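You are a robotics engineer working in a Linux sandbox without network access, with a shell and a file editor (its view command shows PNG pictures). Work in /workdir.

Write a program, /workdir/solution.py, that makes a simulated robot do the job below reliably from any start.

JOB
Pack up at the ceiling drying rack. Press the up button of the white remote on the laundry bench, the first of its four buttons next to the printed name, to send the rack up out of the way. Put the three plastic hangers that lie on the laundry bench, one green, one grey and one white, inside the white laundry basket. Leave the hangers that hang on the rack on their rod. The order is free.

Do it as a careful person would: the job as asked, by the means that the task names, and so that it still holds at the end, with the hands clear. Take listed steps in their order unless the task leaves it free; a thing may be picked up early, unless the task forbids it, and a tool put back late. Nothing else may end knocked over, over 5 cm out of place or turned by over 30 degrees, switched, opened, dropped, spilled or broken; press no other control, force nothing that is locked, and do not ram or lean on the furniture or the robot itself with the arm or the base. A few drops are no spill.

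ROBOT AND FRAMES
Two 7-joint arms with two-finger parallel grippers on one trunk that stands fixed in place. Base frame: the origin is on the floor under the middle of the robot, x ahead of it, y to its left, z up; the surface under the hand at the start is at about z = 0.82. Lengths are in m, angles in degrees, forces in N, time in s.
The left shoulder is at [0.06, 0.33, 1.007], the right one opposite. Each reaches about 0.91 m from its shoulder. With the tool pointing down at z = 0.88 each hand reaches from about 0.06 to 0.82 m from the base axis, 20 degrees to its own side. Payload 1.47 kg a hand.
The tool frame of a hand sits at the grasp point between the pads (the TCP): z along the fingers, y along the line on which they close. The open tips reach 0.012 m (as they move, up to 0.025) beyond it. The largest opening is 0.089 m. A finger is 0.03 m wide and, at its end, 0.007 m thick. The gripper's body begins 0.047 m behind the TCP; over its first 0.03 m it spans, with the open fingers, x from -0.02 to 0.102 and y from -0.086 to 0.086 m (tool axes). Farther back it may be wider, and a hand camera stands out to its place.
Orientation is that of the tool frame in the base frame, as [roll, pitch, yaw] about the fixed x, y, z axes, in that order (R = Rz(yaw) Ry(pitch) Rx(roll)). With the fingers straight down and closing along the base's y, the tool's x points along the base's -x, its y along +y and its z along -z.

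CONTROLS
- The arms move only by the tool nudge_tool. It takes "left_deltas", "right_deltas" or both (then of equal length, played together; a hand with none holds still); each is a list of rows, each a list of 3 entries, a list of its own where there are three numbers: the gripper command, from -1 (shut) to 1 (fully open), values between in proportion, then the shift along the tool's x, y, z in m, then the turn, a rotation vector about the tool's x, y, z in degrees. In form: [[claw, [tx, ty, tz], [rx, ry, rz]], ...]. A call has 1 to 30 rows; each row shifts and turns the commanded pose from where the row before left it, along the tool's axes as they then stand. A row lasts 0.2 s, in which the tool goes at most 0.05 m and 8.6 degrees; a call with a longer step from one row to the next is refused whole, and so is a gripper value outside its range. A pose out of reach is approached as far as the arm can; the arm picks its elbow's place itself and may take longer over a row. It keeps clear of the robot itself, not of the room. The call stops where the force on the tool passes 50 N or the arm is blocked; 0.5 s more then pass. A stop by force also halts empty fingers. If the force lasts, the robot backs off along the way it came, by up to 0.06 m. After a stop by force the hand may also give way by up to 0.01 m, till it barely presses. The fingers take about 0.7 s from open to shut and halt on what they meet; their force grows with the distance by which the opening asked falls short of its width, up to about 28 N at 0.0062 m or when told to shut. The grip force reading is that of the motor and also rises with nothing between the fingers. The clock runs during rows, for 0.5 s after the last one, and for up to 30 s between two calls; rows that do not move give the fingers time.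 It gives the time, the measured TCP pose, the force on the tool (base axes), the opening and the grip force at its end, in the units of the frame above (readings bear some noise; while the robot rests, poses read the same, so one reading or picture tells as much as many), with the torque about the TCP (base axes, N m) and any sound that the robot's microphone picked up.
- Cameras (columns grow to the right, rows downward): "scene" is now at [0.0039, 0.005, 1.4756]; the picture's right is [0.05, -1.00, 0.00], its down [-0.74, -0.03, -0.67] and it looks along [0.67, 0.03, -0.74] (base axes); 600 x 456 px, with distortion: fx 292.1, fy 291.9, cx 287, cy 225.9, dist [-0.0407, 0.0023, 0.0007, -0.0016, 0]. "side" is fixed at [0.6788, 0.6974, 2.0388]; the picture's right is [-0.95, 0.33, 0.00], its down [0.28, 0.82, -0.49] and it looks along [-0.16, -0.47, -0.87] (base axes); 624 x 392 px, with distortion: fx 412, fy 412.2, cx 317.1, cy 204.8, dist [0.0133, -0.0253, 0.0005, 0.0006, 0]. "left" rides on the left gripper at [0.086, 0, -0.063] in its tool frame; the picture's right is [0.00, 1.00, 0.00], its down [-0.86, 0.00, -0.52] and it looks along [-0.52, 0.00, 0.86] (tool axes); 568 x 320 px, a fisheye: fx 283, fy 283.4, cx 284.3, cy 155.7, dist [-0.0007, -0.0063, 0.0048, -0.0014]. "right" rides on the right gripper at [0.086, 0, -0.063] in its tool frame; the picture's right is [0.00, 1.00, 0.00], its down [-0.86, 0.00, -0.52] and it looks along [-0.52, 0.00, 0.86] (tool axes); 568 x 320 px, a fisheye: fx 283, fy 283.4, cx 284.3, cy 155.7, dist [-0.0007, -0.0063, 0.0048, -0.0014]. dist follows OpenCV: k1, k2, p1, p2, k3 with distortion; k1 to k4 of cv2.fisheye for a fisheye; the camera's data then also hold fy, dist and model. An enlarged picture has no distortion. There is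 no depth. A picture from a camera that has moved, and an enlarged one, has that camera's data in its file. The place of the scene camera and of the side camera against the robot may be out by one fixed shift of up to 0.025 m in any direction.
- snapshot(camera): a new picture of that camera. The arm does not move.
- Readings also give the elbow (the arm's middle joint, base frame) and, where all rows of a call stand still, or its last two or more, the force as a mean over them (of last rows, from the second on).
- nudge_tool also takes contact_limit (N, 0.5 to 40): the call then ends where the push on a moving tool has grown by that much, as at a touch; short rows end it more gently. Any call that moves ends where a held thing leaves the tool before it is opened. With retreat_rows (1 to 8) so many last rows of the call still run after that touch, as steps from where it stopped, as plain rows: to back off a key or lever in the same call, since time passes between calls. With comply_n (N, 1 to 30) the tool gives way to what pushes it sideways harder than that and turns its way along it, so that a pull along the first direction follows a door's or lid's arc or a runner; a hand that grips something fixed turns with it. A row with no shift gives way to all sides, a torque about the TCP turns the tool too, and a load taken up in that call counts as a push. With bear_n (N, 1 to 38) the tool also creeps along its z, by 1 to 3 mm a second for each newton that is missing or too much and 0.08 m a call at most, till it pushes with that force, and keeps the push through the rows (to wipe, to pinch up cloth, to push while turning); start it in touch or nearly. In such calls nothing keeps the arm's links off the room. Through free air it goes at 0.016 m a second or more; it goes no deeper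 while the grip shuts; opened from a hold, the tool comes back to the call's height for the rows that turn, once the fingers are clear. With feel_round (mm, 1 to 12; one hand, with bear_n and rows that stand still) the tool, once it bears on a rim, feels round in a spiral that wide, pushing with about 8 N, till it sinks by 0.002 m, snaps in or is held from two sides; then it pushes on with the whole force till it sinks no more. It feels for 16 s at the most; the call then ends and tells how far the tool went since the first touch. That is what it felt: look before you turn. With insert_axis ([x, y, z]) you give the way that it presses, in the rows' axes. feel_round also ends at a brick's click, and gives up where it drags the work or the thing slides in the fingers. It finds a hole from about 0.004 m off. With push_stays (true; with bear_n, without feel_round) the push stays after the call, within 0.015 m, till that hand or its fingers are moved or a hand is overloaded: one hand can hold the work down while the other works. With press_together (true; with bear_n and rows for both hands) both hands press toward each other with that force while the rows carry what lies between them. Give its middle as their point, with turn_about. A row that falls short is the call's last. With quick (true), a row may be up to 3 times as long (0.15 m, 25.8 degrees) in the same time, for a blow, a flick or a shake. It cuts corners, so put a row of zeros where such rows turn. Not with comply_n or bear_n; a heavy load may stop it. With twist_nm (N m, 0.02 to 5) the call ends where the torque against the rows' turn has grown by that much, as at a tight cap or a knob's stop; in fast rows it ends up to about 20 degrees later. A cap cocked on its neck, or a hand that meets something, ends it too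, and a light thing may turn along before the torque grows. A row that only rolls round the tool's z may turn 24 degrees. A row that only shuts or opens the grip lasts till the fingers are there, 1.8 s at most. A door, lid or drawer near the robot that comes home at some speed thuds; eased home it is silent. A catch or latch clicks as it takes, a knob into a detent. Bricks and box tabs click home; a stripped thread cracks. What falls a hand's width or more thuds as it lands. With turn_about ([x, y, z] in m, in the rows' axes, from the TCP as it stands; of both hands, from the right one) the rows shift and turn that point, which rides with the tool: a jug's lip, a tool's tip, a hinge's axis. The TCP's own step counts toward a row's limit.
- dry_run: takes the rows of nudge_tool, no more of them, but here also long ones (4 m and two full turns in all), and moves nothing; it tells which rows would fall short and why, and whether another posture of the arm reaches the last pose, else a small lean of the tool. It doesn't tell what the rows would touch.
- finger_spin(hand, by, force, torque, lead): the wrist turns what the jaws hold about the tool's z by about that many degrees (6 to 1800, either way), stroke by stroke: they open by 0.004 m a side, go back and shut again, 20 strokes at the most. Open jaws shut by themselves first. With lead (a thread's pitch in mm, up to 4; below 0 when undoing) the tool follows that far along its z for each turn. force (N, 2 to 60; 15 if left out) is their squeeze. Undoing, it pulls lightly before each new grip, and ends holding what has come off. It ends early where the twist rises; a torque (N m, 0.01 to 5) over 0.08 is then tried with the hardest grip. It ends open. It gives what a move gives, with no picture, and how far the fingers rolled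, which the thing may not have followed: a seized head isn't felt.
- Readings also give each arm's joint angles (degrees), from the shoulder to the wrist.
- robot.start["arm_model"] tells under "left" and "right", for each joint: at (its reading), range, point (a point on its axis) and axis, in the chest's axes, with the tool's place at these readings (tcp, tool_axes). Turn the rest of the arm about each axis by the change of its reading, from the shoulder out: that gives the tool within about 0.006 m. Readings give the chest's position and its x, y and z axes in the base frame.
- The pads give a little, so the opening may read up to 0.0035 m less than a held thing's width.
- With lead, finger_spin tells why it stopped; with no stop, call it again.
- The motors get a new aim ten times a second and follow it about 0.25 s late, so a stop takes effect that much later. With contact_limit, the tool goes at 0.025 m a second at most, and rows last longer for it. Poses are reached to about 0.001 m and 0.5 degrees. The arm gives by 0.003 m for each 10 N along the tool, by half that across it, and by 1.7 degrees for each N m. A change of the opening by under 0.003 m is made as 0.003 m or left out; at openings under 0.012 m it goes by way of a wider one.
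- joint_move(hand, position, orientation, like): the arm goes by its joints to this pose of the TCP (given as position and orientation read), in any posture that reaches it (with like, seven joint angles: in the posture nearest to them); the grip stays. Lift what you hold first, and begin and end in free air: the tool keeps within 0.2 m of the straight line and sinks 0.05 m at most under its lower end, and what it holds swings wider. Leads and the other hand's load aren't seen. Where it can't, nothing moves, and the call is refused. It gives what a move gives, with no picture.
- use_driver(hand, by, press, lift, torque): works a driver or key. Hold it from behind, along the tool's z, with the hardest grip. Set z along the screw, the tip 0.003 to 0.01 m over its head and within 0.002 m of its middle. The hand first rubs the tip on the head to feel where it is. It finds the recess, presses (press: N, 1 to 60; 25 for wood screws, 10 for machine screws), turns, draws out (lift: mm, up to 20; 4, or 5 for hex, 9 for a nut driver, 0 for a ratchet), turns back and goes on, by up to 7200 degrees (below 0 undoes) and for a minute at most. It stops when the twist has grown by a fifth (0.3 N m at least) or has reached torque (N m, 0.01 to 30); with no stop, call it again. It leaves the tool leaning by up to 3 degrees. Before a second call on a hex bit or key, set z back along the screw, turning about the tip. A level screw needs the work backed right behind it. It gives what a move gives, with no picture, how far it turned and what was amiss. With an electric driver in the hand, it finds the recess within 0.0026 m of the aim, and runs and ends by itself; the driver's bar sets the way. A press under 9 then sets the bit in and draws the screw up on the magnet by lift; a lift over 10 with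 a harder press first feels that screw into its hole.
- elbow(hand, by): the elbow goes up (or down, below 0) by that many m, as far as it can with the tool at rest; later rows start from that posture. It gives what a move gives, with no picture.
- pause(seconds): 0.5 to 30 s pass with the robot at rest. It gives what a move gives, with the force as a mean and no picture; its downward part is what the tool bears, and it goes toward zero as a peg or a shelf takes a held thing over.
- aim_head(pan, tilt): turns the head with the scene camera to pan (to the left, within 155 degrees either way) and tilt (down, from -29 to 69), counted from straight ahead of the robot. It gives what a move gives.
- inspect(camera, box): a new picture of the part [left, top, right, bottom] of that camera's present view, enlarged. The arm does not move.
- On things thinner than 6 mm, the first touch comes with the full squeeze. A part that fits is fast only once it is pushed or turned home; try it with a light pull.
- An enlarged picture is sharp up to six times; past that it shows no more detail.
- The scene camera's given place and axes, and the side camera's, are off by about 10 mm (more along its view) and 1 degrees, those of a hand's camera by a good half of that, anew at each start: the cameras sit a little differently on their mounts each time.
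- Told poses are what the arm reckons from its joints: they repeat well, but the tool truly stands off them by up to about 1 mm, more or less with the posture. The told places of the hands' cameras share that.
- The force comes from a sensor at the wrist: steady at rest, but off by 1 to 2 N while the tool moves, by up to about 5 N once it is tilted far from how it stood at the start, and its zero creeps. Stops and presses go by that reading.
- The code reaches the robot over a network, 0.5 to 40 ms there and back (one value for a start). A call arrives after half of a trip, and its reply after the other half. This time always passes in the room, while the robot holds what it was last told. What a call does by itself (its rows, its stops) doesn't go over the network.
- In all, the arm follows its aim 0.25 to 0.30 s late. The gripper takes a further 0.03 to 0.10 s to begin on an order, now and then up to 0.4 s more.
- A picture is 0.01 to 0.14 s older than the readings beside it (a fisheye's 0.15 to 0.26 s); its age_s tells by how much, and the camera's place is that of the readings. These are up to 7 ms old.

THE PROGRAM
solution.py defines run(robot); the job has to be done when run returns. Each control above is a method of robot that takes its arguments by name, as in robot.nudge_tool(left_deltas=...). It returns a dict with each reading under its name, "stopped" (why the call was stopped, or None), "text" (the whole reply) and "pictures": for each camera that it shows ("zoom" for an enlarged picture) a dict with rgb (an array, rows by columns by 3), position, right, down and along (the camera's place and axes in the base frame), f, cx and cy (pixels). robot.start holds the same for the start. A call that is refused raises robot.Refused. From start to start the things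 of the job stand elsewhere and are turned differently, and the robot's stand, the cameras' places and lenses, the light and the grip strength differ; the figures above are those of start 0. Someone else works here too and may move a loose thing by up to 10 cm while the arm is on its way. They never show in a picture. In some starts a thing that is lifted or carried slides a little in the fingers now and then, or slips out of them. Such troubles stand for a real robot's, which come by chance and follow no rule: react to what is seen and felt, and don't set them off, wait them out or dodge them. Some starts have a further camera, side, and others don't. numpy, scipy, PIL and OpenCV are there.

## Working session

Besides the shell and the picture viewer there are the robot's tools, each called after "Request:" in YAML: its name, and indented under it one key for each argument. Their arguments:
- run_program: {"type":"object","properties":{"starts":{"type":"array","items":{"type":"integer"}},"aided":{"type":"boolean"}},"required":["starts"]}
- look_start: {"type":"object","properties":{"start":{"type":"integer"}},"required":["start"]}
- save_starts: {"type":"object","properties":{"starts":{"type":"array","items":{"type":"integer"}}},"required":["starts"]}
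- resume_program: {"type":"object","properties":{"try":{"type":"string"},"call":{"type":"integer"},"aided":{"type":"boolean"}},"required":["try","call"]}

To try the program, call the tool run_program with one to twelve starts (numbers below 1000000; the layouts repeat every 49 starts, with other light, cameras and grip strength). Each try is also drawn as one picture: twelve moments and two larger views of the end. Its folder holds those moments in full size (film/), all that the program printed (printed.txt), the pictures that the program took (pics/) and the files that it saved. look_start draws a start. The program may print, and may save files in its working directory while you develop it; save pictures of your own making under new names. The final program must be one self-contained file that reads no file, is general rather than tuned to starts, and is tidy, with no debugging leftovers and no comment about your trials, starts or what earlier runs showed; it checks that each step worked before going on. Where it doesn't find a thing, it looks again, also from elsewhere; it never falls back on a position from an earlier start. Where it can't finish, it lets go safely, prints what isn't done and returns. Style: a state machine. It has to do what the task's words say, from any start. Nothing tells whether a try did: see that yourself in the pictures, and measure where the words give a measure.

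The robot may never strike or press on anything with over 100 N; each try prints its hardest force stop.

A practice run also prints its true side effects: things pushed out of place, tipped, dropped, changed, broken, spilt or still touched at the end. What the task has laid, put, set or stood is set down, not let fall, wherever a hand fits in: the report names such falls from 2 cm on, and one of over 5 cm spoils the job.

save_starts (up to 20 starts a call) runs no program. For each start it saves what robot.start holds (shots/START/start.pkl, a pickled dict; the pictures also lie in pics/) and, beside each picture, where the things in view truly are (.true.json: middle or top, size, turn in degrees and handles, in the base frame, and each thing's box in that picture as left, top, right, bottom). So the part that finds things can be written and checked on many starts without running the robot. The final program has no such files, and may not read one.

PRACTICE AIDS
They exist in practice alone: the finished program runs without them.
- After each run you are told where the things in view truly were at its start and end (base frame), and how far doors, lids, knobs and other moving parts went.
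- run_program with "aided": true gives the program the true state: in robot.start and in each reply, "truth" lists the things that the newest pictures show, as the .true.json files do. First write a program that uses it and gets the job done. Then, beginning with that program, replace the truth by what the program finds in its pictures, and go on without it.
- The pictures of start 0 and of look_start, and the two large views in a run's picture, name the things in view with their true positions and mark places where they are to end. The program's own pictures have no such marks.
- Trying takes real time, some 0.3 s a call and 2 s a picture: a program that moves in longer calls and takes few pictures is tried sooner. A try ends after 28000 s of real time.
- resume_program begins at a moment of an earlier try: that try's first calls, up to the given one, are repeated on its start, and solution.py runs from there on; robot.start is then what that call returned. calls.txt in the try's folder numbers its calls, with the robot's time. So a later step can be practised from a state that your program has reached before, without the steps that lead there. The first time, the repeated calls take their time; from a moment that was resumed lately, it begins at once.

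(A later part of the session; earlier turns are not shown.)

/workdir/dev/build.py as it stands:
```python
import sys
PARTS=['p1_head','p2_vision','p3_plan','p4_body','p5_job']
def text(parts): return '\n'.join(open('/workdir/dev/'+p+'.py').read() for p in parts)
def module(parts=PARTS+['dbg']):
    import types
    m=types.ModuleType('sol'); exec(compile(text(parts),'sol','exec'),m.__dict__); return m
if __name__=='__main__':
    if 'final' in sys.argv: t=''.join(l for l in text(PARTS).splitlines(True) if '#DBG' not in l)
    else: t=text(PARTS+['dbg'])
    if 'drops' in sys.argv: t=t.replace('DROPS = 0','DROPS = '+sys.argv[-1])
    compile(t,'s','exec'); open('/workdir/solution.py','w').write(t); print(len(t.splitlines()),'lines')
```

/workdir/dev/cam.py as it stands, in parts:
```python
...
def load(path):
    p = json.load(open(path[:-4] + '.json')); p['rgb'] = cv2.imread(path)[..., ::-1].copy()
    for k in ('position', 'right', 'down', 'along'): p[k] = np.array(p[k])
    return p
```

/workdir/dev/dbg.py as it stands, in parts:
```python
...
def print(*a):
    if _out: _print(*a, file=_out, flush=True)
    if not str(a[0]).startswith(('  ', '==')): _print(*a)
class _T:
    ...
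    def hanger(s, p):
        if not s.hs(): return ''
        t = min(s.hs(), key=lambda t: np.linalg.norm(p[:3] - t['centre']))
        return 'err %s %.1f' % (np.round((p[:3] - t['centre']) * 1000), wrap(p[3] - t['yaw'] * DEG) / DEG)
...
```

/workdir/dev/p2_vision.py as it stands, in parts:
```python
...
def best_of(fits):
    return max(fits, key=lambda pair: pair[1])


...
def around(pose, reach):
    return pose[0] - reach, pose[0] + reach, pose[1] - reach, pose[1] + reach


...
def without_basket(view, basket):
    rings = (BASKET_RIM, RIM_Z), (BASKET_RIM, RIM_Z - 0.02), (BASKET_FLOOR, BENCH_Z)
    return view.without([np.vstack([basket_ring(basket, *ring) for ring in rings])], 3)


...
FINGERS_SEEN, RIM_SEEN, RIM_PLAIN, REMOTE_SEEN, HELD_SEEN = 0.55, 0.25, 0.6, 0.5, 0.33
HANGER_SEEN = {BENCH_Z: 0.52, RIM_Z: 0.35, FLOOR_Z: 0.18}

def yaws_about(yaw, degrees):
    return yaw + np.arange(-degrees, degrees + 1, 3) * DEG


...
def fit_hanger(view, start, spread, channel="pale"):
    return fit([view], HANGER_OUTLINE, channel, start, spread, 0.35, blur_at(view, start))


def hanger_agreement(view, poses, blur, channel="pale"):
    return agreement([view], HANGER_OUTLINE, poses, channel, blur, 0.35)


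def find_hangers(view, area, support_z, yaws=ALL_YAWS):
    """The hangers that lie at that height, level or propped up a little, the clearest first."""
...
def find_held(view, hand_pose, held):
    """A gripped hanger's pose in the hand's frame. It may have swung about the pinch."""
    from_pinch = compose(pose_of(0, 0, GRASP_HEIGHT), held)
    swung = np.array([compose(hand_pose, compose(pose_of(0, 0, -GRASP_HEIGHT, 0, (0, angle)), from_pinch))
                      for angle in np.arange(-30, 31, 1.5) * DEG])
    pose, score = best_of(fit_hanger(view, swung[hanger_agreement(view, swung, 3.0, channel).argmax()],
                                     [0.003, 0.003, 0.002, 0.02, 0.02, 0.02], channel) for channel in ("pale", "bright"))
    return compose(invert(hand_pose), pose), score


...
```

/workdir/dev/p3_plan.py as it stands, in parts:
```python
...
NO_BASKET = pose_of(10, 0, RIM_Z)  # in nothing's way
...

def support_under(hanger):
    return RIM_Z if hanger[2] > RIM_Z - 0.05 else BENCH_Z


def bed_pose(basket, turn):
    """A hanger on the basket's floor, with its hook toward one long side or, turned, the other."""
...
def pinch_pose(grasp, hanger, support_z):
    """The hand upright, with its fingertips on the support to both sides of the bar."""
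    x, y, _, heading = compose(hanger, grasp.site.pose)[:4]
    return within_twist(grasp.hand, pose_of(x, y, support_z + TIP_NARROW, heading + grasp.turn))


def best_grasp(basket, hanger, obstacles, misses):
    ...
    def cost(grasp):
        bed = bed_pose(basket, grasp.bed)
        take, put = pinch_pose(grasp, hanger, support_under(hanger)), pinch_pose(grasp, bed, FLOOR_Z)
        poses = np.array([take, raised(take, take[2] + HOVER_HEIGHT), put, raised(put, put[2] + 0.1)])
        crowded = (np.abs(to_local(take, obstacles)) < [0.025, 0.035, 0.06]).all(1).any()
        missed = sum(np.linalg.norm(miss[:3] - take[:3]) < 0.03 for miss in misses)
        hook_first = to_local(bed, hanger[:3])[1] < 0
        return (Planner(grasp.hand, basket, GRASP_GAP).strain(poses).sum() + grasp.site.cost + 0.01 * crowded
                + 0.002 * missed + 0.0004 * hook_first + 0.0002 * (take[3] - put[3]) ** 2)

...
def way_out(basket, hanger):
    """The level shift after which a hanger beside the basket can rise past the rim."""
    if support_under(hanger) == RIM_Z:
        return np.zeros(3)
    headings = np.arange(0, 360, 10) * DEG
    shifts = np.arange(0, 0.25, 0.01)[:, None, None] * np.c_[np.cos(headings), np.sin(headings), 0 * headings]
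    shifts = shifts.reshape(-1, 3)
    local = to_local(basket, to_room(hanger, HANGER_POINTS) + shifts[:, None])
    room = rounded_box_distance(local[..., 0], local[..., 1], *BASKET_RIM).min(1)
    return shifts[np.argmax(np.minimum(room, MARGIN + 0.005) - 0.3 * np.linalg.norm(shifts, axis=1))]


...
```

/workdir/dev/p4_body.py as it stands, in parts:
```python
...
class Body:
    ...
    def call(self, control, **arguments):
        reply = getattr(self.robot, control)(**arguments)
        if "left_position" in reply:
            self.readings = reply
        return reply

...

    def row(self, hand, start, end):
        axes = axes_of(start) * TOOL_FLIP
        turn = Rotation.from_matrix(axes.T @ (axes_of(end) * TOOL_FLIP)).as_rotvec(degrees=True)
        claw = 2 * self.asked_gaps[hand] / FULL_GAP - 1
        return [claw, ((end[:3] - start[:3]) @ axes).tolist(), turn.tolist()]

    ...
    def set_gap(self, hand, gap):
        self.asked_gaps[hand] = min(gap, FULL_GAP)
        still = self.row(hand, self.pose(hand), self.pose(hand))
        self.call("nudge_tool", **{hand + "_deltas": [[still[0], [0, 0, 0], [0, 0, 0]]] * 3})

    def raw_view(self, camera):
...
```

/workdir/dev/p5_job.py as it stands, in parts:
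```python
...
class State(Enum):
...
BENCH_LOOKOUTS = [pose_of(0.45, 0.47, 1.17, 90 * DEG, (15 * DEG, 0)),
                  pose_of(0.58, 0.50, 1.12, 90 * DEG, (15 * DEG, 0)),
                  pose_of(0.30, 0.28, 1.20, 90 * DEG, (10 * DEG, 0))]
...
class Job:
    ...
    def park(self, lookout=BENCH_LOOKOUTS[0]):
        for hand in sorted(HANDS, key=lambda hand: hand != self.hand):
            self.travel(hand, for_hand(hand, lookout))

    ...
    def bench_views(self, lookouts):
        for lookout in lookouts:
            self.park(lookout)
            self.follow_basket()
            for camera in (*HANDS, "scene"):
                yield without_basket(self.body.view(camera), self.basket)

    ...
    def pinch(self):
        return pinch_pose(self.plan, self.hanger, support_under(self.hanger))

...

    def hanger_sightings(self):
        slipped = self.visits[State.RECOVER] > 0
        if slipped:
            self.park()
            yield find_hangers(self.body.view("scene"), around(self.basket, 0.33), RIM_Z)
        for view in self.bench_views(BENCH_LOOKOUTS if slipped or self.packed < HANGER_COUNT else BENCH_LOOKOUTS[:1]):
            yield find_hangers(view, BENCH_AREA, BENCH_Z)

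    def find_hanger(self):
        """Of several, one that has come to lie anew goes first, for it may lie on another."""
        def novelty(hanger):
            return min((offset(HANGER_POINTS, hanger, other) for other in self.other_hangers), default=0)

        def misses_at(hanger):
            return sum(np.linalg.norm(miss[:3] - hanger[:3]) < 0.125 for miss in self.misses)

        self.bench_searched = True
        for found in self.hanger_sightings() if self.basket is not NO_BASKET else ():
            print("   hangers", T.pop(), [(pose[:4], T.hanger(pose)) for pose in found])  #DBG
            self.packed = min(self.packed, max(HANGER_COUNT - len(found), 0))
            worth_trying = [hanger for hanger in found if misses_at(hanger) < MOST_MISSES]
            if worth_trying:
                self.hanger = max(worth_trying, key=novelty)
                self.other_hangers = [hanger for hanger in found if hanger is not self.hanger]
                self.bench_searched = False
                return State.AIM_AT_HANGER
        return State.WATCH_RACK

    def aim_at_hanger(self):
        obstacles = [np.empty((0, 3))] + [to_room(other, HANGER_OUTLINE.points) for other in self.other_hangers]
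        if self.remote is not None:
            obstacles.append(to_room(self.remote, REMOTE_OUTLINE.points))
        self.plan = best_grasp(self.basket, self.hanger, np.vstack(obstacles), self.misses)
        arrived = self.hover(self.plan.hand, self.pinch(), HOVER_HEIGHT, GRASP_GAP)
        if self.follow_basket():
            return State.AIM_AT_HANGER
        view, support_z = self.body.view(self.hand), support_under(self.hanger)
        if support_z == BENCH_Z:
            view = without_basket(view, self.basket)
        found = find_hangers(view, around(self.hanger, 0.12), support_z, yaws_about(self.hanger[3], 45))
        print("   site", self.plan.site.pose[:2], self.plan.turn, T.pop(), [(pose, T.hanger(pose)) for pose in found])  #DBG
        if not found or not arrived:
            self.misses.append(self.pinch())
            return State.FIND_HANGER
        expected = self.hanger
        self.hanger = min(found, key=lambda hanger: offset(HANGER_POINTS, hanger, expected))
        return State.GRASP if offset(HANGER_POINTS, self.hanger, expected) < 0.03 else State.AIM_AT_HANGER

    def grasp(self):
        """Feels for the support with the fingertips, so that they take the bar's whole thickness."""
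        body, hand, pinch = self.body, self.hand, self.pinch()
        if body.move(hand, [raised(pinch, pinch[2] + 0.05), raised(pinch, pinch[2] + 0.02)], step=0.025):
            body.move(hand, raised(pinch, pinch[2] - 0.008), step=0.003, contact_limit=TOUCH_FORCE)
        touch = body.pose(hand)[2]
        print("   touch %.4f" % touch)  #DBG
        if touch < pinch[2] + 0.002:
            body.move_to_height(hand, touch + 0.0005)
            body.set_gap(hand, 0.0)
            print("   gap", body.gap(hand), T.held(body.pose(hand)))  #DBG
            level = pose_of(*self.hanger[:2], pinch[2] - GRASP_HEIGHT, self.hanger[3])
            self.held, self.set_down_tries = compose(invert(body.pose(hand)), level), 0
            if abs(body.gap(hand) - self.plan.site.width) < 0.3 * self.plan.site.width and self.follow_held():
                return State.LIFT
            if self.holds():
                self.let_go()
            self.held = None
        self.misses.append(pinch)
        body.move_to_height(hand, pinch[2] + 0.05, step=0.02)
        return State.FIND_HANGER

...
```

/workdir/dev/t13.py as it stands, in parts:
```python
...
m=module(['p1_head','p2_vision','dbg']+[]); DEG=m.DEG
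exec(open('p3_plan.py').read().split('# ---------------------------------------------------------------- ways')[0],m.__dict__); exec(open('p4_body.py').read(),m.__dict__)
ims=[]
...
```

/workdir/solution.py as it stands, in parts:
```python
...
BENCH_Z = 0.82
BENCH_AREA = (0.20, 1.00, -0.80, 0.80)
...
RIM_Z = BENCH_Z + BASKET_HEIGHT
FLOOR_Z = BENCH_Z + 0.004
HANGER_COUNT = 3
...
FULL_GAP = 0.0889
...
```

```bash
cd /workdir/dev; cat data.py | head -30; python - <<'E'
import pickle,glob,os,numpy as np
for d in sorted(glob.glob('/workdir/shots/*/start.pkl'),key=lambda p:int(p.split('/')[-2])):
    s=pickle.load(open(d,'rb'))
    print(d.split('/')[-2], np.round(s['left_position'],2), np.round(s['left_orientation']), np.round(s['right_position'],2), np.round(s['right_orientation']), list(s['pictures']))
E
```

```text
import pickle,json,glob,os
import numpy as np
def starts():
    return sorted(int(x) for x in os.listdir('/workdir/shots') if os.path.exists(f'/workdir/shots/{x}/start.pkl'))
def get(n):
    s=pickle.load(open(f'/workdir/shots/{n}/start.pkl','rb')); th={}
    for f in glob.glob(f'/workdir/shots/{n}/pics/*.true.json'):
        for t in json.load(open(f))['things']: th[(t['name'],tuple(t.get('centre',[])))]=t
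    return s,list(th.values())
def basket(th):
    b=[t for t in th if t['name']=='laundry basket'][0]; h=np.array(b['handles']); d=h[0]-h[1]
    yaw=(np.degrees(np.arctan2(d[1],d[0]))+90)%180-90
    return b['centre'][0],b['centre'][1],yaw
0 [0.3  0.1  1.28] [-180.    0. -180.] [ 0.28 -0.15  1.28] [-180.    0. -180.] ['scene', 'right', 'left', 'side']
1 [0.3  0.12 1.28] [180.   0. 180.] [ 0.3  -0.11  1.28] [ 180.    0. -180.] ['scene', 'right', 'left', 'side']
2 [0.3  0.1  1.31] [-180.    0.  180.] [ 0.3  -0.11  1.28] [-180.    0.  180.] ['scene', 'right', 'left', 'side']
3 [0.29 0.13 1.31] [180.  -0. 180.] [ 0.28 -0.15  1.28] [180.   0. 180.] ['scene', 'right', 'left', 'side']
4 [0.29 0.13 1.28] [ 180.    0. -180.] [ 0.29 -0.13  1.28] [ 180.    0. -180.] ['scene', 'right', 'left', 'side']
5 [0.33 0.21 1.28] [ 180.    0. -180.] [ 0.31 -0.07  1.3 ] [-180.    0. -180.] ['scene', 'right', 'left', 'side']
6 [0.29 0.14 1.28] [ 180.   -0. -180.] [ 0.3  -0.1   1.28] [-180.    0. -180.] ['scene', 'right', 'left', 'side']
7 [0.3  0.1  1.31] [-180.    0. -180.] [ 0.28 -0.16  1.28] [180.   0. 180.] ['scene', 'right', 'left', 'side']
8 [0.35 0.26 1.05] [171.  -6.  -2.] [ 0.3  -0.29  0.97] [-179.    6.    5.] ['scene', 'right', 'left', 'side']
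9 [0.27 0.17 1.3 ] [180.   0. 180.] [ 0.3  -0.11  1.28] [180.   0. 180.] ['scene', 'right', 'left', 'side']
10 [0.3  0.11 1.28] [-180.    0.  180.] [ 0.3  -0.11  1.28] [ 180.    0. -180.] ['scene', 'right', 'left', 'side']
11 [0.3  0.11 1.28] [ 180.    0. -180.] [ 0.33 -0.21  1.28] [ 180.    0. -180.] ['scene', 'right', 'left', 'side']
12 [0.31 0.09 1.28] [180.  -0. 180.] [ 0.28 -0.16  1.32] [180.   0. 180.] ['scene', 'right', 'left', 'side']
13 [0.3  0.1  1.28] [-180.    0. -180.] [ 0.29 -0.15  1.28] [180.   0. 180.] ['scene', 'right', 'left', 'side']
14 [0.31 0.09 1.28] [-180.    0.  180.] [ 0.28 -0.15  1.28] [-180.   -0.  180.] ['scene', 'right', 'left', 'side']
15 [0.3  0.12 1.28] [-180.    0.  180.] [ 0.28 -0.15  1.28] [ 180.    0. -180.] ['scene', 'right', 'left', 'side']
16 [0.31 0.1  1.28] [ 180.    0. -180.] [ 0.3  -0.12  1.28] [-180.    0. -180.] ['scene', 'right', 'left', 'side']
17 [0.3  0.12 1.28] [-180.    0. -180.] [ 0.3  -0.12  1.28] [-180.    0. -180.] ['scene', 'right', 'left', 'side']
18 [0.3  0.12 1.28] [180.   0. 180.] [ 0.28 -0.15  1.31] [-180.    0.  180.] ['scene', 'right', 'left', 'side']
19 [0.31 0.08 1.28] [-180.    0. -180.] [ 0.28 -0.15  1.28] [-180.    0. -180.] ['scene', 'right', 'left', 'side']
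20 [0.28 0.15 1.31] [180.   0. 180.] [ 0.3  -0.12  1.28] [180.   0. 180.] ['scene', 'right', 'left', 'side']
22 [0.3  0.1  1.28] [-180.    0.  180.] [ 0.28 -0.15  1.28] [ 180.    0. -180.] ['scene', 'right', 'left', 'side']
23 [0.31 0.09 1.28] [-180.    0.  180.] [ 0.25 -0.2   1.32] [-180.    0.  180.] ['scene', 'right', 'left', 'side']
24 [0.3  0.12 1.28] [-180.    0.  180.] [ 0.29 -0.13  1.28] [-180.    0.  180.] ['scene', 'right', 'left', 'side']
25 [0.3  0.1  1.28] [180.   0. 180.] [ 0.27 -0.16  1.31] [180.   0. 180.] ['scene', 'right', 'left', 'side']
26 [0.3  0.12 1.28] [ 180.    0. -180.] [ 0.33 -0.33  1.28] [ 180.    0. -180.] ['scene', 'right', 'left', 'side']
28 [0.29 0.13 1.32] [180.   0. 180.] [ 0.3  -0.11  1.28] [180.   0. 180.] ['scene', 'right', 'left', 'side']
29 [0.3  0.11 1.28] [180.   0. 180.] [ 0.29 -0.14  1.28] [-180.    0. -180.] ['scene', 'right', 'left', 'side']
30 [0.3  0.1  1.28] [ 180.    0. -180.] [ 0.29 -0.15  1.28] [180.   0. 180.] ['scene', 'right', 'left', 'side']
31 [0.31 0.09 1.28] [-180.    0.  180.] [ 0.3  -0.12  1.28] [ 180.    0. -180.] ['scene', 'right', 'left', 'side']
34 [0.29 0.13 1.28] [-180.    0.  180.] [ 0.3  -0.12  1.31] [-180.    0. -180.] ['scene', 'right', 'left', 'side']
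35 [0.29 0.14 1.28] [-180.    0. -180.] [ 0.3  -0.1   1.28] [-180.    0. -180.] ['scene', 'right', 'left', 'side']
36 [0.3  0.11 1.28] [-180.    0.  180.] [ 0.33 -0.33  1.28] [-180.    0. -180.] ['scene', 'right', 'left', 'side']
37 [0.3  0.11 1.32] [ 180.    0. -180.] [ 0.29 -0.14  1.28] [-180.    0. -180.] ['scene', 'right', 'left', 'side']
38 [0.3  0.12 1.28] [180.   0. 180.] [ 0.29 -0.14  1.28] [180.   0. 180.] ['scene', 'right', 'left', 'side']
39 [0.29 0.14 1.28] [180.   0. 180.] [ 0.33 -0.33  1.28] [180.   0. 180.] ['scene', 'right', 'left', 'side']
40 [0.29 0.14 1.28] [180.   0. 180.] [ 0.3  -0.11  1.28] [-180.    0. -180.] ['scene', 'right', 'left', 'side']
41 [0.3  0.12 1.28] [-180.    0. -180.] [ 0.29 -0.13  1.28] [ 180.    0. -180.] ['scene', 'right', 'left', 'side']
42 [0.31 0.07 1.28] [-180.    0. -180.] [ 0.29 -0.13  1.28] [ 180.    0. -180.] ['scene', 'right', 'left', 'side']
43 [0.3  0.1  1.28] [-180.    0. -180.] [ 0.28 -0.16  1.33] [180.   0. 180.] ['scene', 'right', 'left', 'side']
44 [0.31 0.1  1.28] [-180.    0. -180.] [ 0.3  -0.1   1.28] [180.   0. 180.] ['scene', 'right', 'left', 'side']
45 [0.31 0.09 1.28] [-180.    0. -180.] [ 0.28 -0.15  1.28] [180.   0. 180.] ['scene', 'right', 'left', 'side']
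46 [0.31 0.06 1.28] [-180.    0.  180.] [ 0.34 -0.2   1.28] [-180.   -0. -180.] ['scene', 'right', 'left', 'side']
47 [0.29 0.13 1.28] [-180.    0. -180.] [ 0.28 -0.15  1.32] [-180.    0. -180.] ['scene', 'right', 'left', 'side']
48 [0.3  0.1  1.28] [ 180.    0. -180.] [ 0.29 -0.13  1.28] [-180.   -0. -180.] ['scene', 'right', 'left', 'side']
49 [0.29 0.14 1.28] [180.   0. 180.] [ 0.3  -0.11  1.32] [ 180.   -0. -180.] ['scene', 'right', 'left', 'side']
50 [0.3  0.11 1.28] [180.   0. 180.] [ 0.3  -0.1   1.28] [-180.    0. -180.] ['scene', 'right', 'left', 'side']
52 [0.29 0.13 1.28] [ 180.   -0. -180.] [ 0.28 -0.15  1.28] [-180.    0.  180.] ['scene', 'right', 'left', 'side']
57 [0.35 0.26 1.05] [171.  -6.  -3.] [ 0.31 -0.29  0.97] [-179.    5.    5.] ['scene', 'right', 'left', 'side']
58 [0.27 0.17 1.32] [-180.    0.  180.] [ 0.31 -0.09  1.28] [-180.    0.  180.] ['scene', 'right', 'left', 'side']
69 [0.29 0.14 1.28] [-180.    0.  180.] [ 0.3  -0.12  1.28] [180.   0. 180.] ['scene', 'right', 'left', 'side']
71 [0.31 0.08 1.31] [-180.    0. -180.] [ 0.33 -0.21  1.28] [180.   0. 180.] ['scene', 'right', 'left', 'side']
72 [0.31 0.07 1.28] [ 180.   -0. -180.] [ 0.33 -0.21  1.28] [-180.    0.  180.] ['scene', 'right', 'left', 'side']
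106 [0.35 0.26 1.05] [171.  -6.  -3.] [ 0.31 -0.29  0.97] [-179.    5.    5.] ['scene', 'right', 'left', 'side']
107 [0.28 0.16 1.28] [-180.    0.  180.] [ 0.31 -0.06  1.28] [180.   0. 180.] ['scene', 'right', 'left', 'side']
118 [0.29 0.13 1.28] [-180.    0. -180.] [ 0.31 -0.08  1.28] [180.   0. 180.] ['scene', 'right', 'left', 'side']
121 [0.39 0.05 1.28] [-180.    0.  180.] [ 0.33 -0.21  1.28] [-180.   -0. -180.] ['scene', 'right', 'left', 'side']
```

```bash
cd /workdir/dev; mkdir -p old/ctx5; cp p*.py old/ctx5/; python - <<'E'
def sub(f,a,b):
    t=open(f).read(); assert t.count(a)==1,(f,a,t.count(a)); open(f,'w').write(t.replace(a,b))
sub('p2_vision.py','{BENCH_Z: 0.52, RIM_Z: 0.35, FLOOR_Z: 0.18}','{BENCH_Z: 0.52, FLOOR_Z: 0.18}')
sub('p2_vision.py','''    pose, score = best_of(fit_hanger(view, swung[hanger_agreement(view, swung, 3.0, channel).argmax()],
                                     [0.003, 0.003, 0.002, 0.02, 0.02, 0.02], channel) for channel in ("pale", "bright"))
''','''    spread = [0.003, 0.003, 0.002, 0.02, 0.02, 0.02]
    pose, score = best_of(fit_hanger(view, swung[hanger_agreement(view, swung, 3.0, channel).argmax()], spread, channel)
                          for channel in ("pale", "bright"))
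''')
sub('p3_plan.py','''def support_under(hanger):
    return RIM_Z if hanger[2] > RIM_Z - 0.05 else BENCH_Z


''','')
sub('p3_plan.py','pinch_pose(grasp, hanger, support_under(hanger))','pinch_pose(grasp, hanger, BENCH_Z)')
sub('p3_plan.py','''    if support_under(hanger) == RIM_Z:
        return np.zeros(3)
''','')
sub('p5_job.py','pinch_pose(self.plan, self.hanger, support_under(self.hanger))','pinch_pose(self.plan, self.hanger, BENCH_Z)')
sub('p5_job.py','''    def hanger_sightings(self):
        slipped = self.visits[State.RECOVER] > 0
        if slipped:
            self.park()
            yield find_hangers(self.body.view("scene"), around(self.basket, 0.33), RIM_Z)
        for view in self.bench_views(BENCH_LOOKOUTS if slipped or self.packed < HANGER_COUNT else BENCH_LOOKOUTS[:1]):
            yield find_hangers(view, BENCH_AREA, BENCH_Z)

''','')
sub('p5_job.py','''        self.bench_searched = True
        for found in self.hanger_sightings() if self.basket is not NO_BASKET else ():
''','''        self.bench_searched = True
        if self.basket is NO_BASKET:
            return State.WATCH_RACK
        in_doubt = self.packed < HANGER_COUNT or self.visits[State.RECOVER] > 0
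        for view in self.bench_views(BENCH_LOOKOUTS if in_doubt else BENCH_LOOKOUTS[:1]):
            found = find_hangers(view, BENCH_AREA, BENCH_Z)
''')
sub('p5_job.py','''        view, support_z = self.body.view(self.hand), support_under(self.hanger)
        if support_z == BENCH_Z:
            view = without_basket(view, self.basket)
        found = find_hangers(view, around(self.hanger, 0.12), support_z, yaws_about(self.hanger[3], 45))
''','''        view = without_basket(self.body.view(self.hand), self.basket)
        found = find_hangers(view, around(self.hanger, 0.12), BENCH_Z, yaws_about(self.hanger[3], 45))
''')
sub('p5_job.py','Feels for the support with','Feels for the bench with')
sub('p4_body.py','''        still = self.row(hand, self.pose(hand), self.pose(hand))
        self.call("nudge_tool", **{hand + "_deltas": [[still[0], [0, 0, 0], [0, 0, 0]]] * 3})
''','''        self.call("nudge_tool", **{hand + "_deltas": [[self.claw(hand), [0, 0, 0], [0, 0, 0]]] * 3})
''')
sub('p4_body.py','''    def row(self, hand, start, end):
''','''    def claw(self, hand):
        return 2 * self.asked_gaps[hand] / FULL_GAP - 1

    def row(self, hand, start, end):
''')
sub('p4_body.py','''        claw = 2 * self.asked_gaps[hand] / FULL_GAP - 1
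        return [claw, ''','''        return [self.claw(hand), ''')
E
python build.py final; cd ..; awk 'length>120{print FILENAME": "FNR": "length}' solution.py; python -m pyflakes solution.py 2>&1 | head; grep -n "T\.\|DBG" solution.py | head; cat dev/dbg.py | head -120
```

```text
1167 lines
python3.13: No module named pyflakes

import pickle as _pickle, atexit
DROPS = 0
np.set_printoptions(precision=3, suppress=True, linewidth=220)
_out = open('dbg.txt', 'w') if __name__ != 'sol' else None
_print = print
def print(*a):
    if _out: _print(*a, file=_out, flush=True)
    if not str(a[0]).startswith(('  ', '==')): _print(*a)
class _T:
    def __init__(s): s.log = []; s.scores = []; s.things = []; s.remote_t = None; s.basket_t = None
    def wrap(s, robot):
        class W:
            start = robot.start; Refused = robot.Refused
            def __getattr__(w, name):
                def f(**kw):
                    if DROPS and name == 'nudge_tool':
                        r = s.maybe_drop(robot, kw)
                        if r: return r
                    r = getattr(robot, name)(**kw); s.note(name, kw, r); return r
                return f
        s.note('start', {}, robot.start); return W()
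    def maybe_drop(s, robot, kw):
        if not hasattr(s, 'rng'):
            s.rng = np.random.default_rng(DROPS + int(robot.start['pictures']['scene']['rgb'].sum()) % 100000)
            s.count = 0; s.drops = set(s.rng.choice(np.arange(4), 2, replace=False).tolist())
        key = [k for k in kw if k.endswith('deltas')][0]; rows = kw[key]; hand = key.split('_')[0]
        last = [e[2] for e in s.log if 'left_position' in e[2]][-1]
        if rows[0][0] > -0.99 or last[hand + '_finger_gap'] < 0.003 or s.state not in ('CARRY',) or 'contact_limit' in kw: return None
        s.count += 1
        if s.count - 1 not in s.drops: return None
        k = int(s.rng.integers(int(0.3 * len(rows)), int(0.8 * len(rows)) + 1))
        robot.nudge_tool(**{key: rows[:k]})
        robot.nudge_tool(**{key: [[-0.3, [0, 0, 0], [0, 0, 0]]] * 4})
        r = dict(robot.nudge_tool(**{key: [[-1, [0, 0, 0], [0, 0, 0]]] * 3})); r['stopped'] = 'test drop'
        print('   TEST DROP', s.state, k, len(rows), r[hand + '_position'], r[hand + '_finger_gap']); s.note('nudge_tool', kw, r)
        return r
    def note(s, name, kw, r):
        s.log.append((name, kw, {k: v for k, v in r.items() if k != 'pictures'}, getattr(s, 'state', '')))
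        s.things = r.get('truth') or []
        for l in r.get('text', '').split('\n'):
            if 'heard' in l: print('   [%d %.1f] %s' % (len(s.log) - 1, r.get('time', -1), l))
        for t in s.things:
            for n, a in (('laundry basket', 'basket_t'), ('rack up button', 'remote_t')):
                if t['name'] == n:
                    o = getattr(s, a)
                    if o and np.abs(np.subtract(o['centre'], t['centre'])[:2]).max() > 0.0015: print('   [%d] SHIFT' % (len(s.log) - 1), n, o['centre'], t['centre'], o.get('yaw'), t.get('yaw'))
                    setattr(s, a, t)
    def hs(s): return [t for t in s.things if t['name'] == 'plastic hanger' and t['centre'][2] < 1.3]
    def basket(s, p):
        t = s.basket_t
        return '' if t is None else 'err %s %.1f' % ((p[:2] - t['centre'][:2]) * 1000, wrap(p[3] - t['yaw'] * DEG, math.pi) / DEG)
    def remote(s, p):
        t = s.remote_t
        return '' if t is None else 'err %s' % ((to_room(p, np.array([[*REMOTE_BUTTONS[0], 0]]))[0, :2] - t['centre'][:2]) * 1000)
    def hanger(s, p):
        if not s.hs(): return ''
        t = min(s.hs(), key=lambda t: np.linalg.norm(p[:3] - t['centre']))
        return 'err %s %.1f' % (np.round((p[:3] - t['centre']) * 1000), wrap(p[3] - t['yaw'] * DEG) / DEG)
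    def held(s, p):
        if not s.hs(): return ''
        t = min(s.hs(), key=lambda t: np.linalg.norm(p[:3] - t['centre']))
        return 'true %s yaw %.0f tilt %s span %.3f' % (to_local(p, np.array(t['centre'])), wrap(t['yaw'] * DEG - p[3]) / DEG, t['tilt'], t['foot_top_z'][1] - t['foot_top_z'][0])
    def pop(s): o = s.scores; s.scores = []; return o
    def all(s): return [(t['centre'], t['yaw'], t['tilt'], t['foot_top_z']) for t in s.hs()]
    def guard(s, job):
        try: job.run()
        finally: s.save()
    def save(s): _pickle.dump(s.log, open('log.pkl', 'wb'))
T = _T()
```

```bash
cd /workdir/dev; python build.py
```

```text
1263 lines
```

Request:
run_program:
  starts: [46,47,48,98,99,100,101,102]

```text
start 46: the program ran to its end; ended at 214 s after 121 calls; force stops 0; side effects: none; picture: runs/020_start46/film.png
truly, at the start (base frame, m): rack up button middle [0.75, 0.213, 0.836], slid to -0.0 (shut 0.0, open 0.002); plastic hanger middle [0.435, -0.495, 0.823], turned -96.0 degrees; laundry basket middle [0.56, -0.054, 0.955], turned -7.0 degrees; plastic hanger middle [0.665, -0.51, 0.823], turned -96.0 degrees; plastic hanger middle [0.558, 0.357, 0.823], turned -96.0 degrees
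truly, at the end (base frame, m): rack up button middle [0.751, 0.213, 0.836], slid to -0.0 (shut 0.0, open 0.002); plastic hanger middle [0.553, -0.072, 0.834], turned 176.0 degrees; laundry basket middle [0.56, -0.054, 0.955], turned -7.0 degrees; plastic hanger middle [0.556, -0.075, 0.84], turned 178.0 degrees; plastic hanger middle [0.566, -0.041, 0.827], turned -7.0 degrees
truly, parts that move: rack up button slides from 0 (shut) to 2 (open) mm: -0 at the start, -0 to 1.5 on the way, -0 at the end; rack stop button slides from 0 (shut) to 2 (open) mm: -0 at the start, -0 to -0 on the way, -0 at the end; rack down button slides from 0 (shut) to 2 (open) mm: -0 at the start, -0 to -0 on the way, -0 at the end; rack light button slides from 0 (shut) to 2 (open) mm: -0 at the start, -0 to -0 on the way, -0 at the end; fan swing button slides from 0 (shut) to 2 (open) mm: -0 at the start, -0 to -0 on the way, -0 at the end; fan speed button slides from 0 (shut) to 2 (open) mm: -0 at the start, -0 to -0 on the way, -0 at the end; fan remote power button slides from 0 (shut) to 2 (open) mm: -0 at the start, -0 to -0 on the way, -0 at the end; peg jaw turns from 0 (shut) to 16 (open) degrees: -0 at the start, -0 to -0 on the way, -0 at the end
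The rack is up and the hangers lie in the basket.

start 47: the program ran to its end; ended at 208 s after 118 calls; force stops 0; side effects: none; picture: runs/020_start47/film.png
truly, at the start (base frame, m): plastic hanger middle [0.514, -0.406, 0.823], turned -84.0 degrees; laundry basket middle [0.534, 0.028, 0.955], turned 6.0 degrees; plastic hanger middle [0.742, -0.374, 0.823], turned -84.0 degrees; plastic hanger middle [0.46, 0.452, 0.823], turned -84.0 degrees
truly, at the end (base frame, m): rack up button middle [0.677, 0.351, 0.836], slid to -0.0 (shut 0.0, open 0.002); plastic hanger middle [0.542, 0.013, 0.834], turned -175.0 degrees; laundry basket middle [0.534, 0.028, 0.955], turned 6.0 degrees; plastic hanger middle [0.54, 0.012, 0.84], turned -175.0 degrees; plastic hanger middle [0.519, 0.041, 0.827], turned 8.0 degrees; rack light button middle [0.602, 0.344, 0.836], slid to -0.0 (shut 0.0, open 0.002); rack down button middle [0.627, 0.346, 0.836], slid to -0.0 (shut 0.0, open 0.002); rack stop button middle [0.652, 0.349, 0.836], slid to -0.0 (shut 0.0, open 0.002); drying rack remote middle [0.644, 0.34, 0.827], turned -84.0 degrees
truly, parts that move: rack up button slides from 0 (shut) to 2 (open) mm: -0 at the start, -0 to 1.5 on the way, -0 at the end; rack stop button slides from 0 (shut) to 2 (open) mm: -0 at the start, -0 to -0 on the way, -0 at the end; rack down button slides from 0 (shut) to 2 (open) mm: -0 at the start, -0 to -0 on the way, -0 at the end; rack light button slides from 0 (shut) to 2 (open) mm: -0 at the start, -0 to -0 on the way, -0 at the end; fan swing button slides from 0 (shut) to 2 (open) mm: -0 at the start, -0 to -0 on the way, -0 at the end; fan speed button slides from 0 (shut) to 2 (open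) mm: -0 at the start, -0 to -0 on the way, -0 at the end; fan remote power button slides from 0 (shut) to 2 (open) mm: -0 at the start, -0 to -0 on the way, -0 at the end; peg jaw turns from 0 (shut) to 16 (open) degrees: -0 at the start, -0 to -0 on the way, -0 at the end
The rack is up and the hangers lie in the basket.

start 48: the program ran to its end; ended at 209 s after 118 calls; force stops 0; side effects: none; picture: runs/020_start48/film.png
truly, at the start (base frame, m): rack up button middle [0.726, 0.281, 0.836], slid to -0.0 (shut 0.0, open 0.002); plastic hanger middle [0.476, -0.453, 0.823], turned -91.0 degrees; laundry basket middle [0.547, -0.024, 0.955], turned -1.0 degrees; plastic hanger middle [0.706, -0.447, 0.823], turned -91.0 degrees; plastic hanger middle [0.522, 0.407, 0.823], turned -91.0 degrees
truly, at the end (base frame, m): rack up button middle [0.726, 0.281, 0.836], slid to -0.0 (shut 0.0, open 0.002); plastic hanger middle [0.547, -0.037, 0.834], turned 178.0 degrees; laundry basket middle [0.547, -0.024, 0.955], turned -1.0 degrees; plastic hanger middle [0.548, -0.039, 0.84], turned 178.0 degrees; plastic hanger middle [0.542, -0.008, 0.827], turned 0.0 degrees; rack light button middle [0.651, 0.282, 0.836], slid to -0.0 (shut 0.0, open 0.002); rack down button middle [0.676, 0.282, 0.836], slid to -0.0 (shut 0.0, open 0.002)
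truly, parts that move: rack up button slides from 0 (shut) to 2 (open) mm: -0 at the start, -0 to 1.5 on the way, -0 at the end; rack light button slides from 0 (shut) to 2 (open) mm: -0 at the start, -0 to -0 on the way, -0 at the end; rack down button slides from 0 (shut) to 2 (open) mm: -0 at the start, -0 to -0 on the way, -0 at the end; rack stop button slides from 0 (shut) to 2 (open) mm: -0 at the start, -0 to -0 on the way, -0 at the end; fan swing button slides from 0 (shut) to 2 (open) mm: -0 at the start, -0 to -0 on the way, -0 at the end; fan speed button slides from 0 (shut) to 2 (open) mm: -0 at the start, -0 to -0 on the way, -0 at the end; fan remote power button slides from 0 (shut) to 2 (open) mm: -0 at the start, -0 to -0 on the way, -0 at the end; peg jaw turns from 0 (shut) to 16 (open) degrees: -0 at the start, -0 to -0 on the way, -0 at the end
The rack is up and the hangers lie in the basket.

start 98: the program ran to its end; ended at 206 s after 118 calls; force stops 0; side effects: none; picture: runs/020_start98/film.png
truly, at the start (base frame, m): plastic hanger middle [0.492, -0.424, 0.823], turned -86.0 degrees; laundry basket middle [0.56, 0.016, 0.955], turned -174.0 degrees; plastic hanger middle [0.721, -0.398, 0.823], turned -86.0 degrees; plastic hanger middle [0.461, 0.436, 0.823], turned -86.0 degrees
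truly, at the end (base frame, m): rack up button middle [0.676, 0.329, 0.836], slid to -0.0 (shut 0.0, open 0.002); plastic hanger middle [0.567, 0.002, 0.834], turned -174.0 degrees; laundry basket middle [0.56, 0.016, 0.955], turned -174.0 degrees; plastic hanger middle [0.568, 0.001, 0.84], turned -175.0 degrees; plastic hanger middle [0.565, 0.032, 0.827], turned 7.0 degrees; rack light button middle [0.601, 0.324, 0.836], slid to -0.0 (shut 0.0, open 0.002); rack down button middle [0.626, 0.325, 0.836], slid to -0.0 (shut 0.0, open 0.002); rack stop button middle [0.651, 0.327, 0.836], slid to -0.0 (shut 0.0, open 0.002); drying rack remote middle [0.642, 0.318, 0.827], turned -86.0 degrees
truly, parts that move: rack up button slides from 0 (shut) to 2 (open) mm: -0 at the start, -0 to 1.5 on the way, -0 at the end; rack stop button slides from 0 (shut) to 2 (open) mm: -0 at the start, -0 to -0 on the way, -0 at the end; rack down button slides from 0 (shut) to 2 (open) mm: -0 at the start, -0 to -0 on the way, -0 at the end; rack light button slides from 0 (shut) to 2 (open) mm: -0 at the start, -0 to -0 on the way, -0 at the end; fan swing button slides from 0 (shut) to 2 (open) mm: -0 at the start, -0 to -0 on the way, -0 at the end; fan speed button slides from 0 (shut) to 2 (open) mm: -0 at the start, -0 to -0 on the way, -0 at the end; fan remote power button slides from 0 (shut) to 2 (open) mm: -0 at the start, -0 to -0 on the way, -0 at the end; peg jaw turns from 0 (shut) to 16 (open) degrees: -0 at the start, -0 to -0 on the way, -0 at the end
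The rack is up and the hangers lie in the basket.

start 99: the program ran to its end; ended at 207 s after 118 calls; force stops 0; side effects: none; picture: runs/020_start99/film.png
truly, at the start (base frame, m): plastic hanger middle [0.503, -0.397, 0.823], turned -92.0 degrees; laundry basket middle [0.619, 0.029, 0.955], turned 179.0 degrees; plastic hanger middle [0.733, -0.393, 0.823], turned -92.0 degrees; plastic hanger middle [0.557, 0.462, 0.823], turned -92.0 degrees
truly, at the end (base frame, m): rack up button middle [0.76, 0.334, 0.836], slid to -0.0 (shut 0.0, open 0.002); plastic hanger middle [0.618, 0.015, 0.834], turned 179.0 degrees; laundry basket middle [0.619, 0.029, 0.955], turned 179.0 degrees; plastic hanger middle [0.617, 0.019, 0.84], turned 179.0 degrees; plastic hanger middle [0.614, 0.039, 0.827], turned 0.0 degrees; rack light button middle [0.685, 0.337, 0.836], slid to -0.0 (shut 0.0, open 0.002); rack down button middle [0.71, 0.336, 0.836], slid to -0.0 (shut 0.0, open 0.002)
truly, parts that move: rack up button slides from 0 (shut) to 2 (open) mm: -0 at the start, -0 to 1.5 on the way, -0 at the end; rack stop button slides from 0 (shut) to 2 (open) mm: -0 at the start, -0 to -0 on the way, -0 at the end; rack down button slides from 0 (shut) to 2 (open) mm: -0 at the start, -0 to -0 on the way, -0 at the end; rack light button slides from 0 (shut) to 2 (open) mm: -0 at the start, -0 to -0 on the way, -0 at the end; fan swing button slides from 0 (shut) to 2 (open) mm: -0 at the start, -0 to -0 on the way, -0 at the end; fan speed button slides from 0 (shut) to 2 (open) mm: -0 at the start, -0 to -0 on the way, -0 at the end; fan remote power button slides from 0 (shut) to 2 (open) mm: -0 at the start, -0 to -0 on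 the way, -0 at the end; peg jaw turns from 0 (shut) to 16 (open) degrees: -0 at the start, -0 to -0 on the way, -0 at the end
The rack is up and the hangers lie in the basket.

start 100: the program ran to its end; ended at 210 s after 118 calls; force stops 0; side effects: none; picture: runs/020_start100/film.png
truly, at the start (base frame, m): rack up button middle [0.698, 0.318, 0.836], slid to -0.0 (shut 0.0, open 0.002); plastic hanger middle [0.428, -0.409, 0.823], turned -93.0 degrees; laundry basket middle [0.555, 0.015, 0.955], turned 176.0 degrees; plastic hanger middle [0.658, -0.409, 0.823], turned -93.0 degrees; plastic hanger middle [0.497, 0.449, 0.823], turned -93.0 degrees
truly, at the end (base frame, m): rack up button middle [0.698, 0.317, 0.836], slid to -0.0 (shut 0.0, open 0.002); plastic hanger middle [0.561, 0.003, 0.834], turned 174.0 degrees; laundry basket middle [0.555, 0.015, 0.955], turned 176.0 degrees; plastic hanger middle [0.567, 0.0, 0.84], turned 175.0 degrees; plastic hanger middle [0.563, 0.028, 0.827], turned -5.0 degrees; rack light button middle [0.623, 0.321, 0.836], slid to -0.0 (shut 0.0, open 0.002); rack down button middle [0.648, 0.32, 0.836], slid to -0.0 (shut 0.0, open 0.002); peg jaw middle [0.668, -0.582, 0.825], turned to -0.0 degrees (shut 0.0, open 16.0); clothes peg middle [0.661, -0.588, 0.825], turned -18.0 degrees; rack stop button middle [0.673, 0.318, 0.836], slid to -0.0 (shut 0.0, open 0.002); drying rack remote middle [0.664, 0.311, 0.827], turned -93.0 degrees
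truly, parts that move: rack up button slides from 0 (shut) to 2 (open) mm: -0 at the start, -0 to 1.5 on the way, -0 at the end; rack stop button slides from 0 (shut) to 2 (open) mm: -0 at the start, -0 to -0 on the way, -0 at the end; peg jaw turns from 0 (shut) to 16 (open) degrees: -0 at the start, -0 to -0 on the way, -0 at the end; rack down button slides from 0 (shut) to 2 (open) mm: -0 at the start, -0 to -0 on the way, -0 at the end; rack light button slides from 0 (shut) to 2 (open) mm: -0 at the start, -0 to -0 on the way, -0 at the end; fan swing button slides from 0 (shut) to 2 (open) mm: -0 at the start, -0 to -0 on the way, -0 at the end; fan speed button slides from 0 (shut) to 2 (open) mm: -0 at the start, -0 to -0 on the way, -0 at the end; fan remote power button slides from 0 (shut) to 2 (open) mm: -0 at the start, -0 to -0 on the way, -0 at the end
The rack is up and the hangers lie in the basket.

start 101: the program ran to its end; ended at 209 s after 118 calls; force stops 0; side effects: none; picture: runs/020_start101/film.png
truly, at the start (base frame, m): plastic hanger middle [0.445, -0.41, 0.823], turned -89.0 degrees; laundry basket middle [0.664, 0.035, 0.955], turned -2.0 degrees; plastic hanger middle [0.675, -0.398, 0.823], turned -89.0 degrees; plastic hanger middle [0.467, 0.45, 0.823], turned -89.0 degrees
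truly, at the end (base frame, m): rack up button middle [0.674, 0.33, 0.836], slid to -0.0 (shut 0.0, open 0.002); plastic hanger middle [0.666, 0.022, 0.834], turned 178.0 degrees; laundry basket middle [0.664, 0.035, 0.955], turned -2.0 degrees; plastic hanger middle [0.664, 0.022, 0.84], turned 179.0 degrees; plastic hanger middle [0.661, 0.053, 0.827], turned 1.0 degrees; rack light button middle [0.599, 0.33, 0.836], slid to -0.0 (shut 0.0, open 0.002); rack down button middle [0.624, 0.33, 0.836], slid to -0.0 (shut 0.0, open 0.002); rack stop button middle [0.649, 0.33, 0.836], slid to -0.0 (shut 0.0, open 0.002); drying rack remote middle [0.64, 0.322, 0.827], turned -90.0 degrees; peg jaw middle [0.694, -0.57, 0.825], turned to -0.0 degrees (shut 0.0, open 16.0); clothes peg middle [0.688, -0.576, 0.825], turned -14.0 degrees
truly, parts that move: peg jaw turns from 0 (shut) to 16 (open) degrees: -0 at the start, -0 to -0 on the way, -0 at the end; rack up button slides from 0 (shut) to 2 (open) mm: -0 at the start, -0 to 1.5 on the way, -0 at the end; rack stop button slides from 0 (shut) to 2 (open) mm: -0 at the start, -0 to -0 on the way, -0 at the end; rack down button slides from 0 (shut) to 2 (open) mm: -0 at the start, -0 to -0 on the way, -0 at the end; rack light button slides from 0 (shut) to 2 (open) mm: -0 at the start, -0 to -0 on the way, -0 at the end; fan swing button slides from 0 (shut) to 2 (open) mm: -0 at the start, -0 to -0 on the way, -0 at the end; fan speed button slides from 0 (shut) to 2 (open) mm: -0 at the start, -0 to -0 on the way, -0 at the end; fan remote power button slides from 0 (shut) to 2 (open) mm: -0 at the start, -0 to -0 on the way, -0 at the end
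The rack is up and the hangers lie in the basket.

start 102: the program ran to its end; ended at 208 s after 118 calls; force stops 0; side effects: none; picture: runs/020_start102/film.png
truly, at the start (base frame, m): plastic hanger middle [0.519, -0.399, 0.823], turned -85.0 degrees; laundry basket middle [0.673, 0.065, 0.955], turned 6.0 degrees; plastic hanger middle [0.748, -0.37, 0.823], turned -85.0 degrees; plastic hanger middle [0.478, 0.461, 0.823], turned -85.0 degrees
truly, at the end (base frame, m): rack up button middle [0.694, 0.356, 0.836], slid to -0.0 (shut 0.0, open 0.002); plastic hanger middle [0.678, 0.054, 0.834], turned -173.0 degrees; laundry basket middle [0.673, 0.065, 0.955], turned 6.0 degrees; plastic hanger middle [0.679, 0.05, 0.84], turned -176.0 degrees; plastic hanger middle [0.671, 0.082, 0.827], turned 7.0 degrees; rack light button middle [0.619, 0.35, 0.836], slid to -0.0 (shut 0.0, open 0.002); rack down button middle [0.644, 0.352, 0.836], slid to -0.0 (shut 0.0, open 0.002); rack stop button middle [0.669, 0.354, 0.836], slid to -0.0 (shut 0.0, open 0.002); drying rack remote middle [0.661, 0.345, 0.827], turned -85.0 degrees
truly, parts that move: rack up button slides from 0 (shut) to 2 (open) mm: -0 at the start, -0 to 0.3 on the way, -0 at the end; rack stop button slides from 0 (shut) to 2 (open) mm: -0 at the start, -0 to -0 on the way, -0 at the end; rack down button slides from 0 (shut) to 2 (open) mm: -0 at the start, -0 to -0 on the way, -0 at the end; rack light button slides from 0 (shut) to 2 (open) mm: -0 at the start, -0 to -0 on the way, -0 at the end; fan swing button slides from 0 (shut) to 2 (open) mm: -0 at the start, -0 to -0 on the way, -0 at the end; fan speed button slides from 0 (shut) to 2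 (open) mm: -0 at the start, -0 to -0 on the way, -0 at the end; fan remote power button slides from 0 (shut) to 2 (open) mm: -0 at the start, -0 to -0 on the way, -0 at the end; peg jaw turns from 0 (shut) to 16 (open) degrees: -0 at the start, -0 to -0 on the way, -0 at the end
The rack is up and the hangers lie in the basket.
```

```bash
cd /workdir/runs; ls 020_start102; head -50 020_start102/dbg.txt | cut -c1-220; for d in 020_*; do echo $d; grep -h "rod\|pressed\|heard\|LOST\|MOVED\|move ended" $d/dbg.txt | cut -c1-160 | tr '\n' ';'; echo; done
```

```text
calls.txt
dbg.txt
film
film.png
log.pkl
pics
printed.txt
solution.py
== 0.0 RAISE_HANDS left
== 1.1 FIND_BASKET left
   calib left [1.679 1.796 6.19 ] 0.85
   calib right [ 1.446  1.875 -9.057] 0.81
   basket [0.671 0.065 1.09  0.103] 0.49 
== 3.4 CLEAR_VIEW left
   scene [0.00568, -0.02102, -0.02866, -0.00036, -0.00682, -0.01678] 0.72
== 23.8 FIND_REMOTE left
   remote [0.661 0.352 0.835 0.09 ] 0.87 
== 29.1 AIM_AT_BUTTON left
   remote [0.661 0.347 0.835 0.092] 0.70 
   remote [0.661 0.346 0.835 0.096] 0.68 
== 37.6 PRESS_BUTTON left
   [21 42.3] heard: click
   pressed 0.8604 True
== 43.4 WATCH_RACK left
   rod 10.1 22.3
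   rod 22.3 31.7
   rod 31.7 31.9
== 69.4 FIND_HANGER left
   hangers [0.76, 0.0, 0.0, 0.02, 0.02, 0.06] [(array([0.477, 0.464, 0.824, 4.794]), '')]
== 69.4 AIM_AT_HANGER left
   site [-0.094 -0.027] 0 [0.79, 0.0, 0.0] [(array([ 0.477,  0.457,  0.83 ,  4.788,  0.003, -0.063]), '')]
== 76.1 GRASP left
   touch 0.8440
   gap 0.014 
   held [ 0.092  0.001 -0.023  6.015 -0.013  0.002] 0.85 0.014 
== 83.2 LIFT left
== 88.0 CARRY left
   held [ 0.091  0.    -0.026  6.    -0.02   0.02 ] 0.62 0.014 
   room 0.015 [0. 0.]
== 93.7 SET_DOWN left
   held [ 0.092 -0.002 -0.024  5.995  0.013  0.017] 0.47 0.014 
   room 0.014 [0. 0.]
   low 0.014 
   down -0.0011 0.014 
== 100.2 RELEASE left
== 102.9 LOOK_INTO_BASKET left
   inside [0.3, 0.0, 0.0, 0.1, 0.08, 0.07] [(array([0.681, 0.086, 0.835, 0.112]), '')] []
== 105.6 FIND_HANGER left
   hangers [] []
   hangers [0.77, 0.0, 0.74, 0.0, 0.06] [(array([ 0.519, -0.4  ,  0.823,  4.794]), ''), (array([ 0.747, -0.371,  0.823,  4.798]), '')]
== 110.4 AIM_AT_HANGER left
   site [ 0.094 -0.027] 3.141592653589793 [0.79, 0.0, 0.0] [(array([ 0.519, -0.397,  0.828,  4.801, -0.01 , -0.058]), '')]
== 117.5 GRASP right
   touch 0.8447
   gap 0.014 
   held [ 0.092 -0.001 -0.025  3.413  0.019  0.015] 0.70 0.014 
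== 124.6 LIFT right
== 129.3 CARRY right
020_start100
   [21 43.4] heard: click;   pressed 0.8596 True;   rod 10.9 23.7;   rod 23.7 32.0;   rod 32.0 32.0;   rod 32.2 32.2;
020_start101
   [21 42.2] heard: click;   pressed 0.8609 True;   rod 9.6 22.8;   rod 22.8 32.3;   rod 32.3 32.3;   rod 32.4 32.3;
020_start102
   [21 42.3] heard: click;   pressed 0.8604 True;   rod 10.1 22.3;   rod 22.3 31.7;   rod 31.7 31.9;   rod 31.9 31.9;
020_start46
   [21 42.9] heard: click;   pressed 0.8602 True;   rod 10.6 22.8;   rod 22.8 31.0;   rod 31.0 31.1;   rod 31.1 31.1;
020_start47
   [21 42.7] heard: click;   pressed 0.86 True;   rod 10.5 23.2;   rod 23.2 31.5;   rod 31.5 31.3;   rod 31.7 31.7;
020_start48
   [21 42.4] heard: click;   pressed 0.8599 True;   rod 9.9 22.3;   rod 22.3 31.0;   rod 31.0 31.0;   rod 31.1 31.1;
020_start98
   [21 42.1] heard: click;   pressed 0.8603 True;   rod 10.5 23.2;   rod 23.2 32.2;   rod 32.2 32.2;   rod 32.2 32.2;
020_start99
   [21 42.8] heard: click;   pressed 0.86 True;   rod 10.9 22.8;   rod 22.8 31.0;   rod 31.0 31.0;   rod 30.9 31.2;
```

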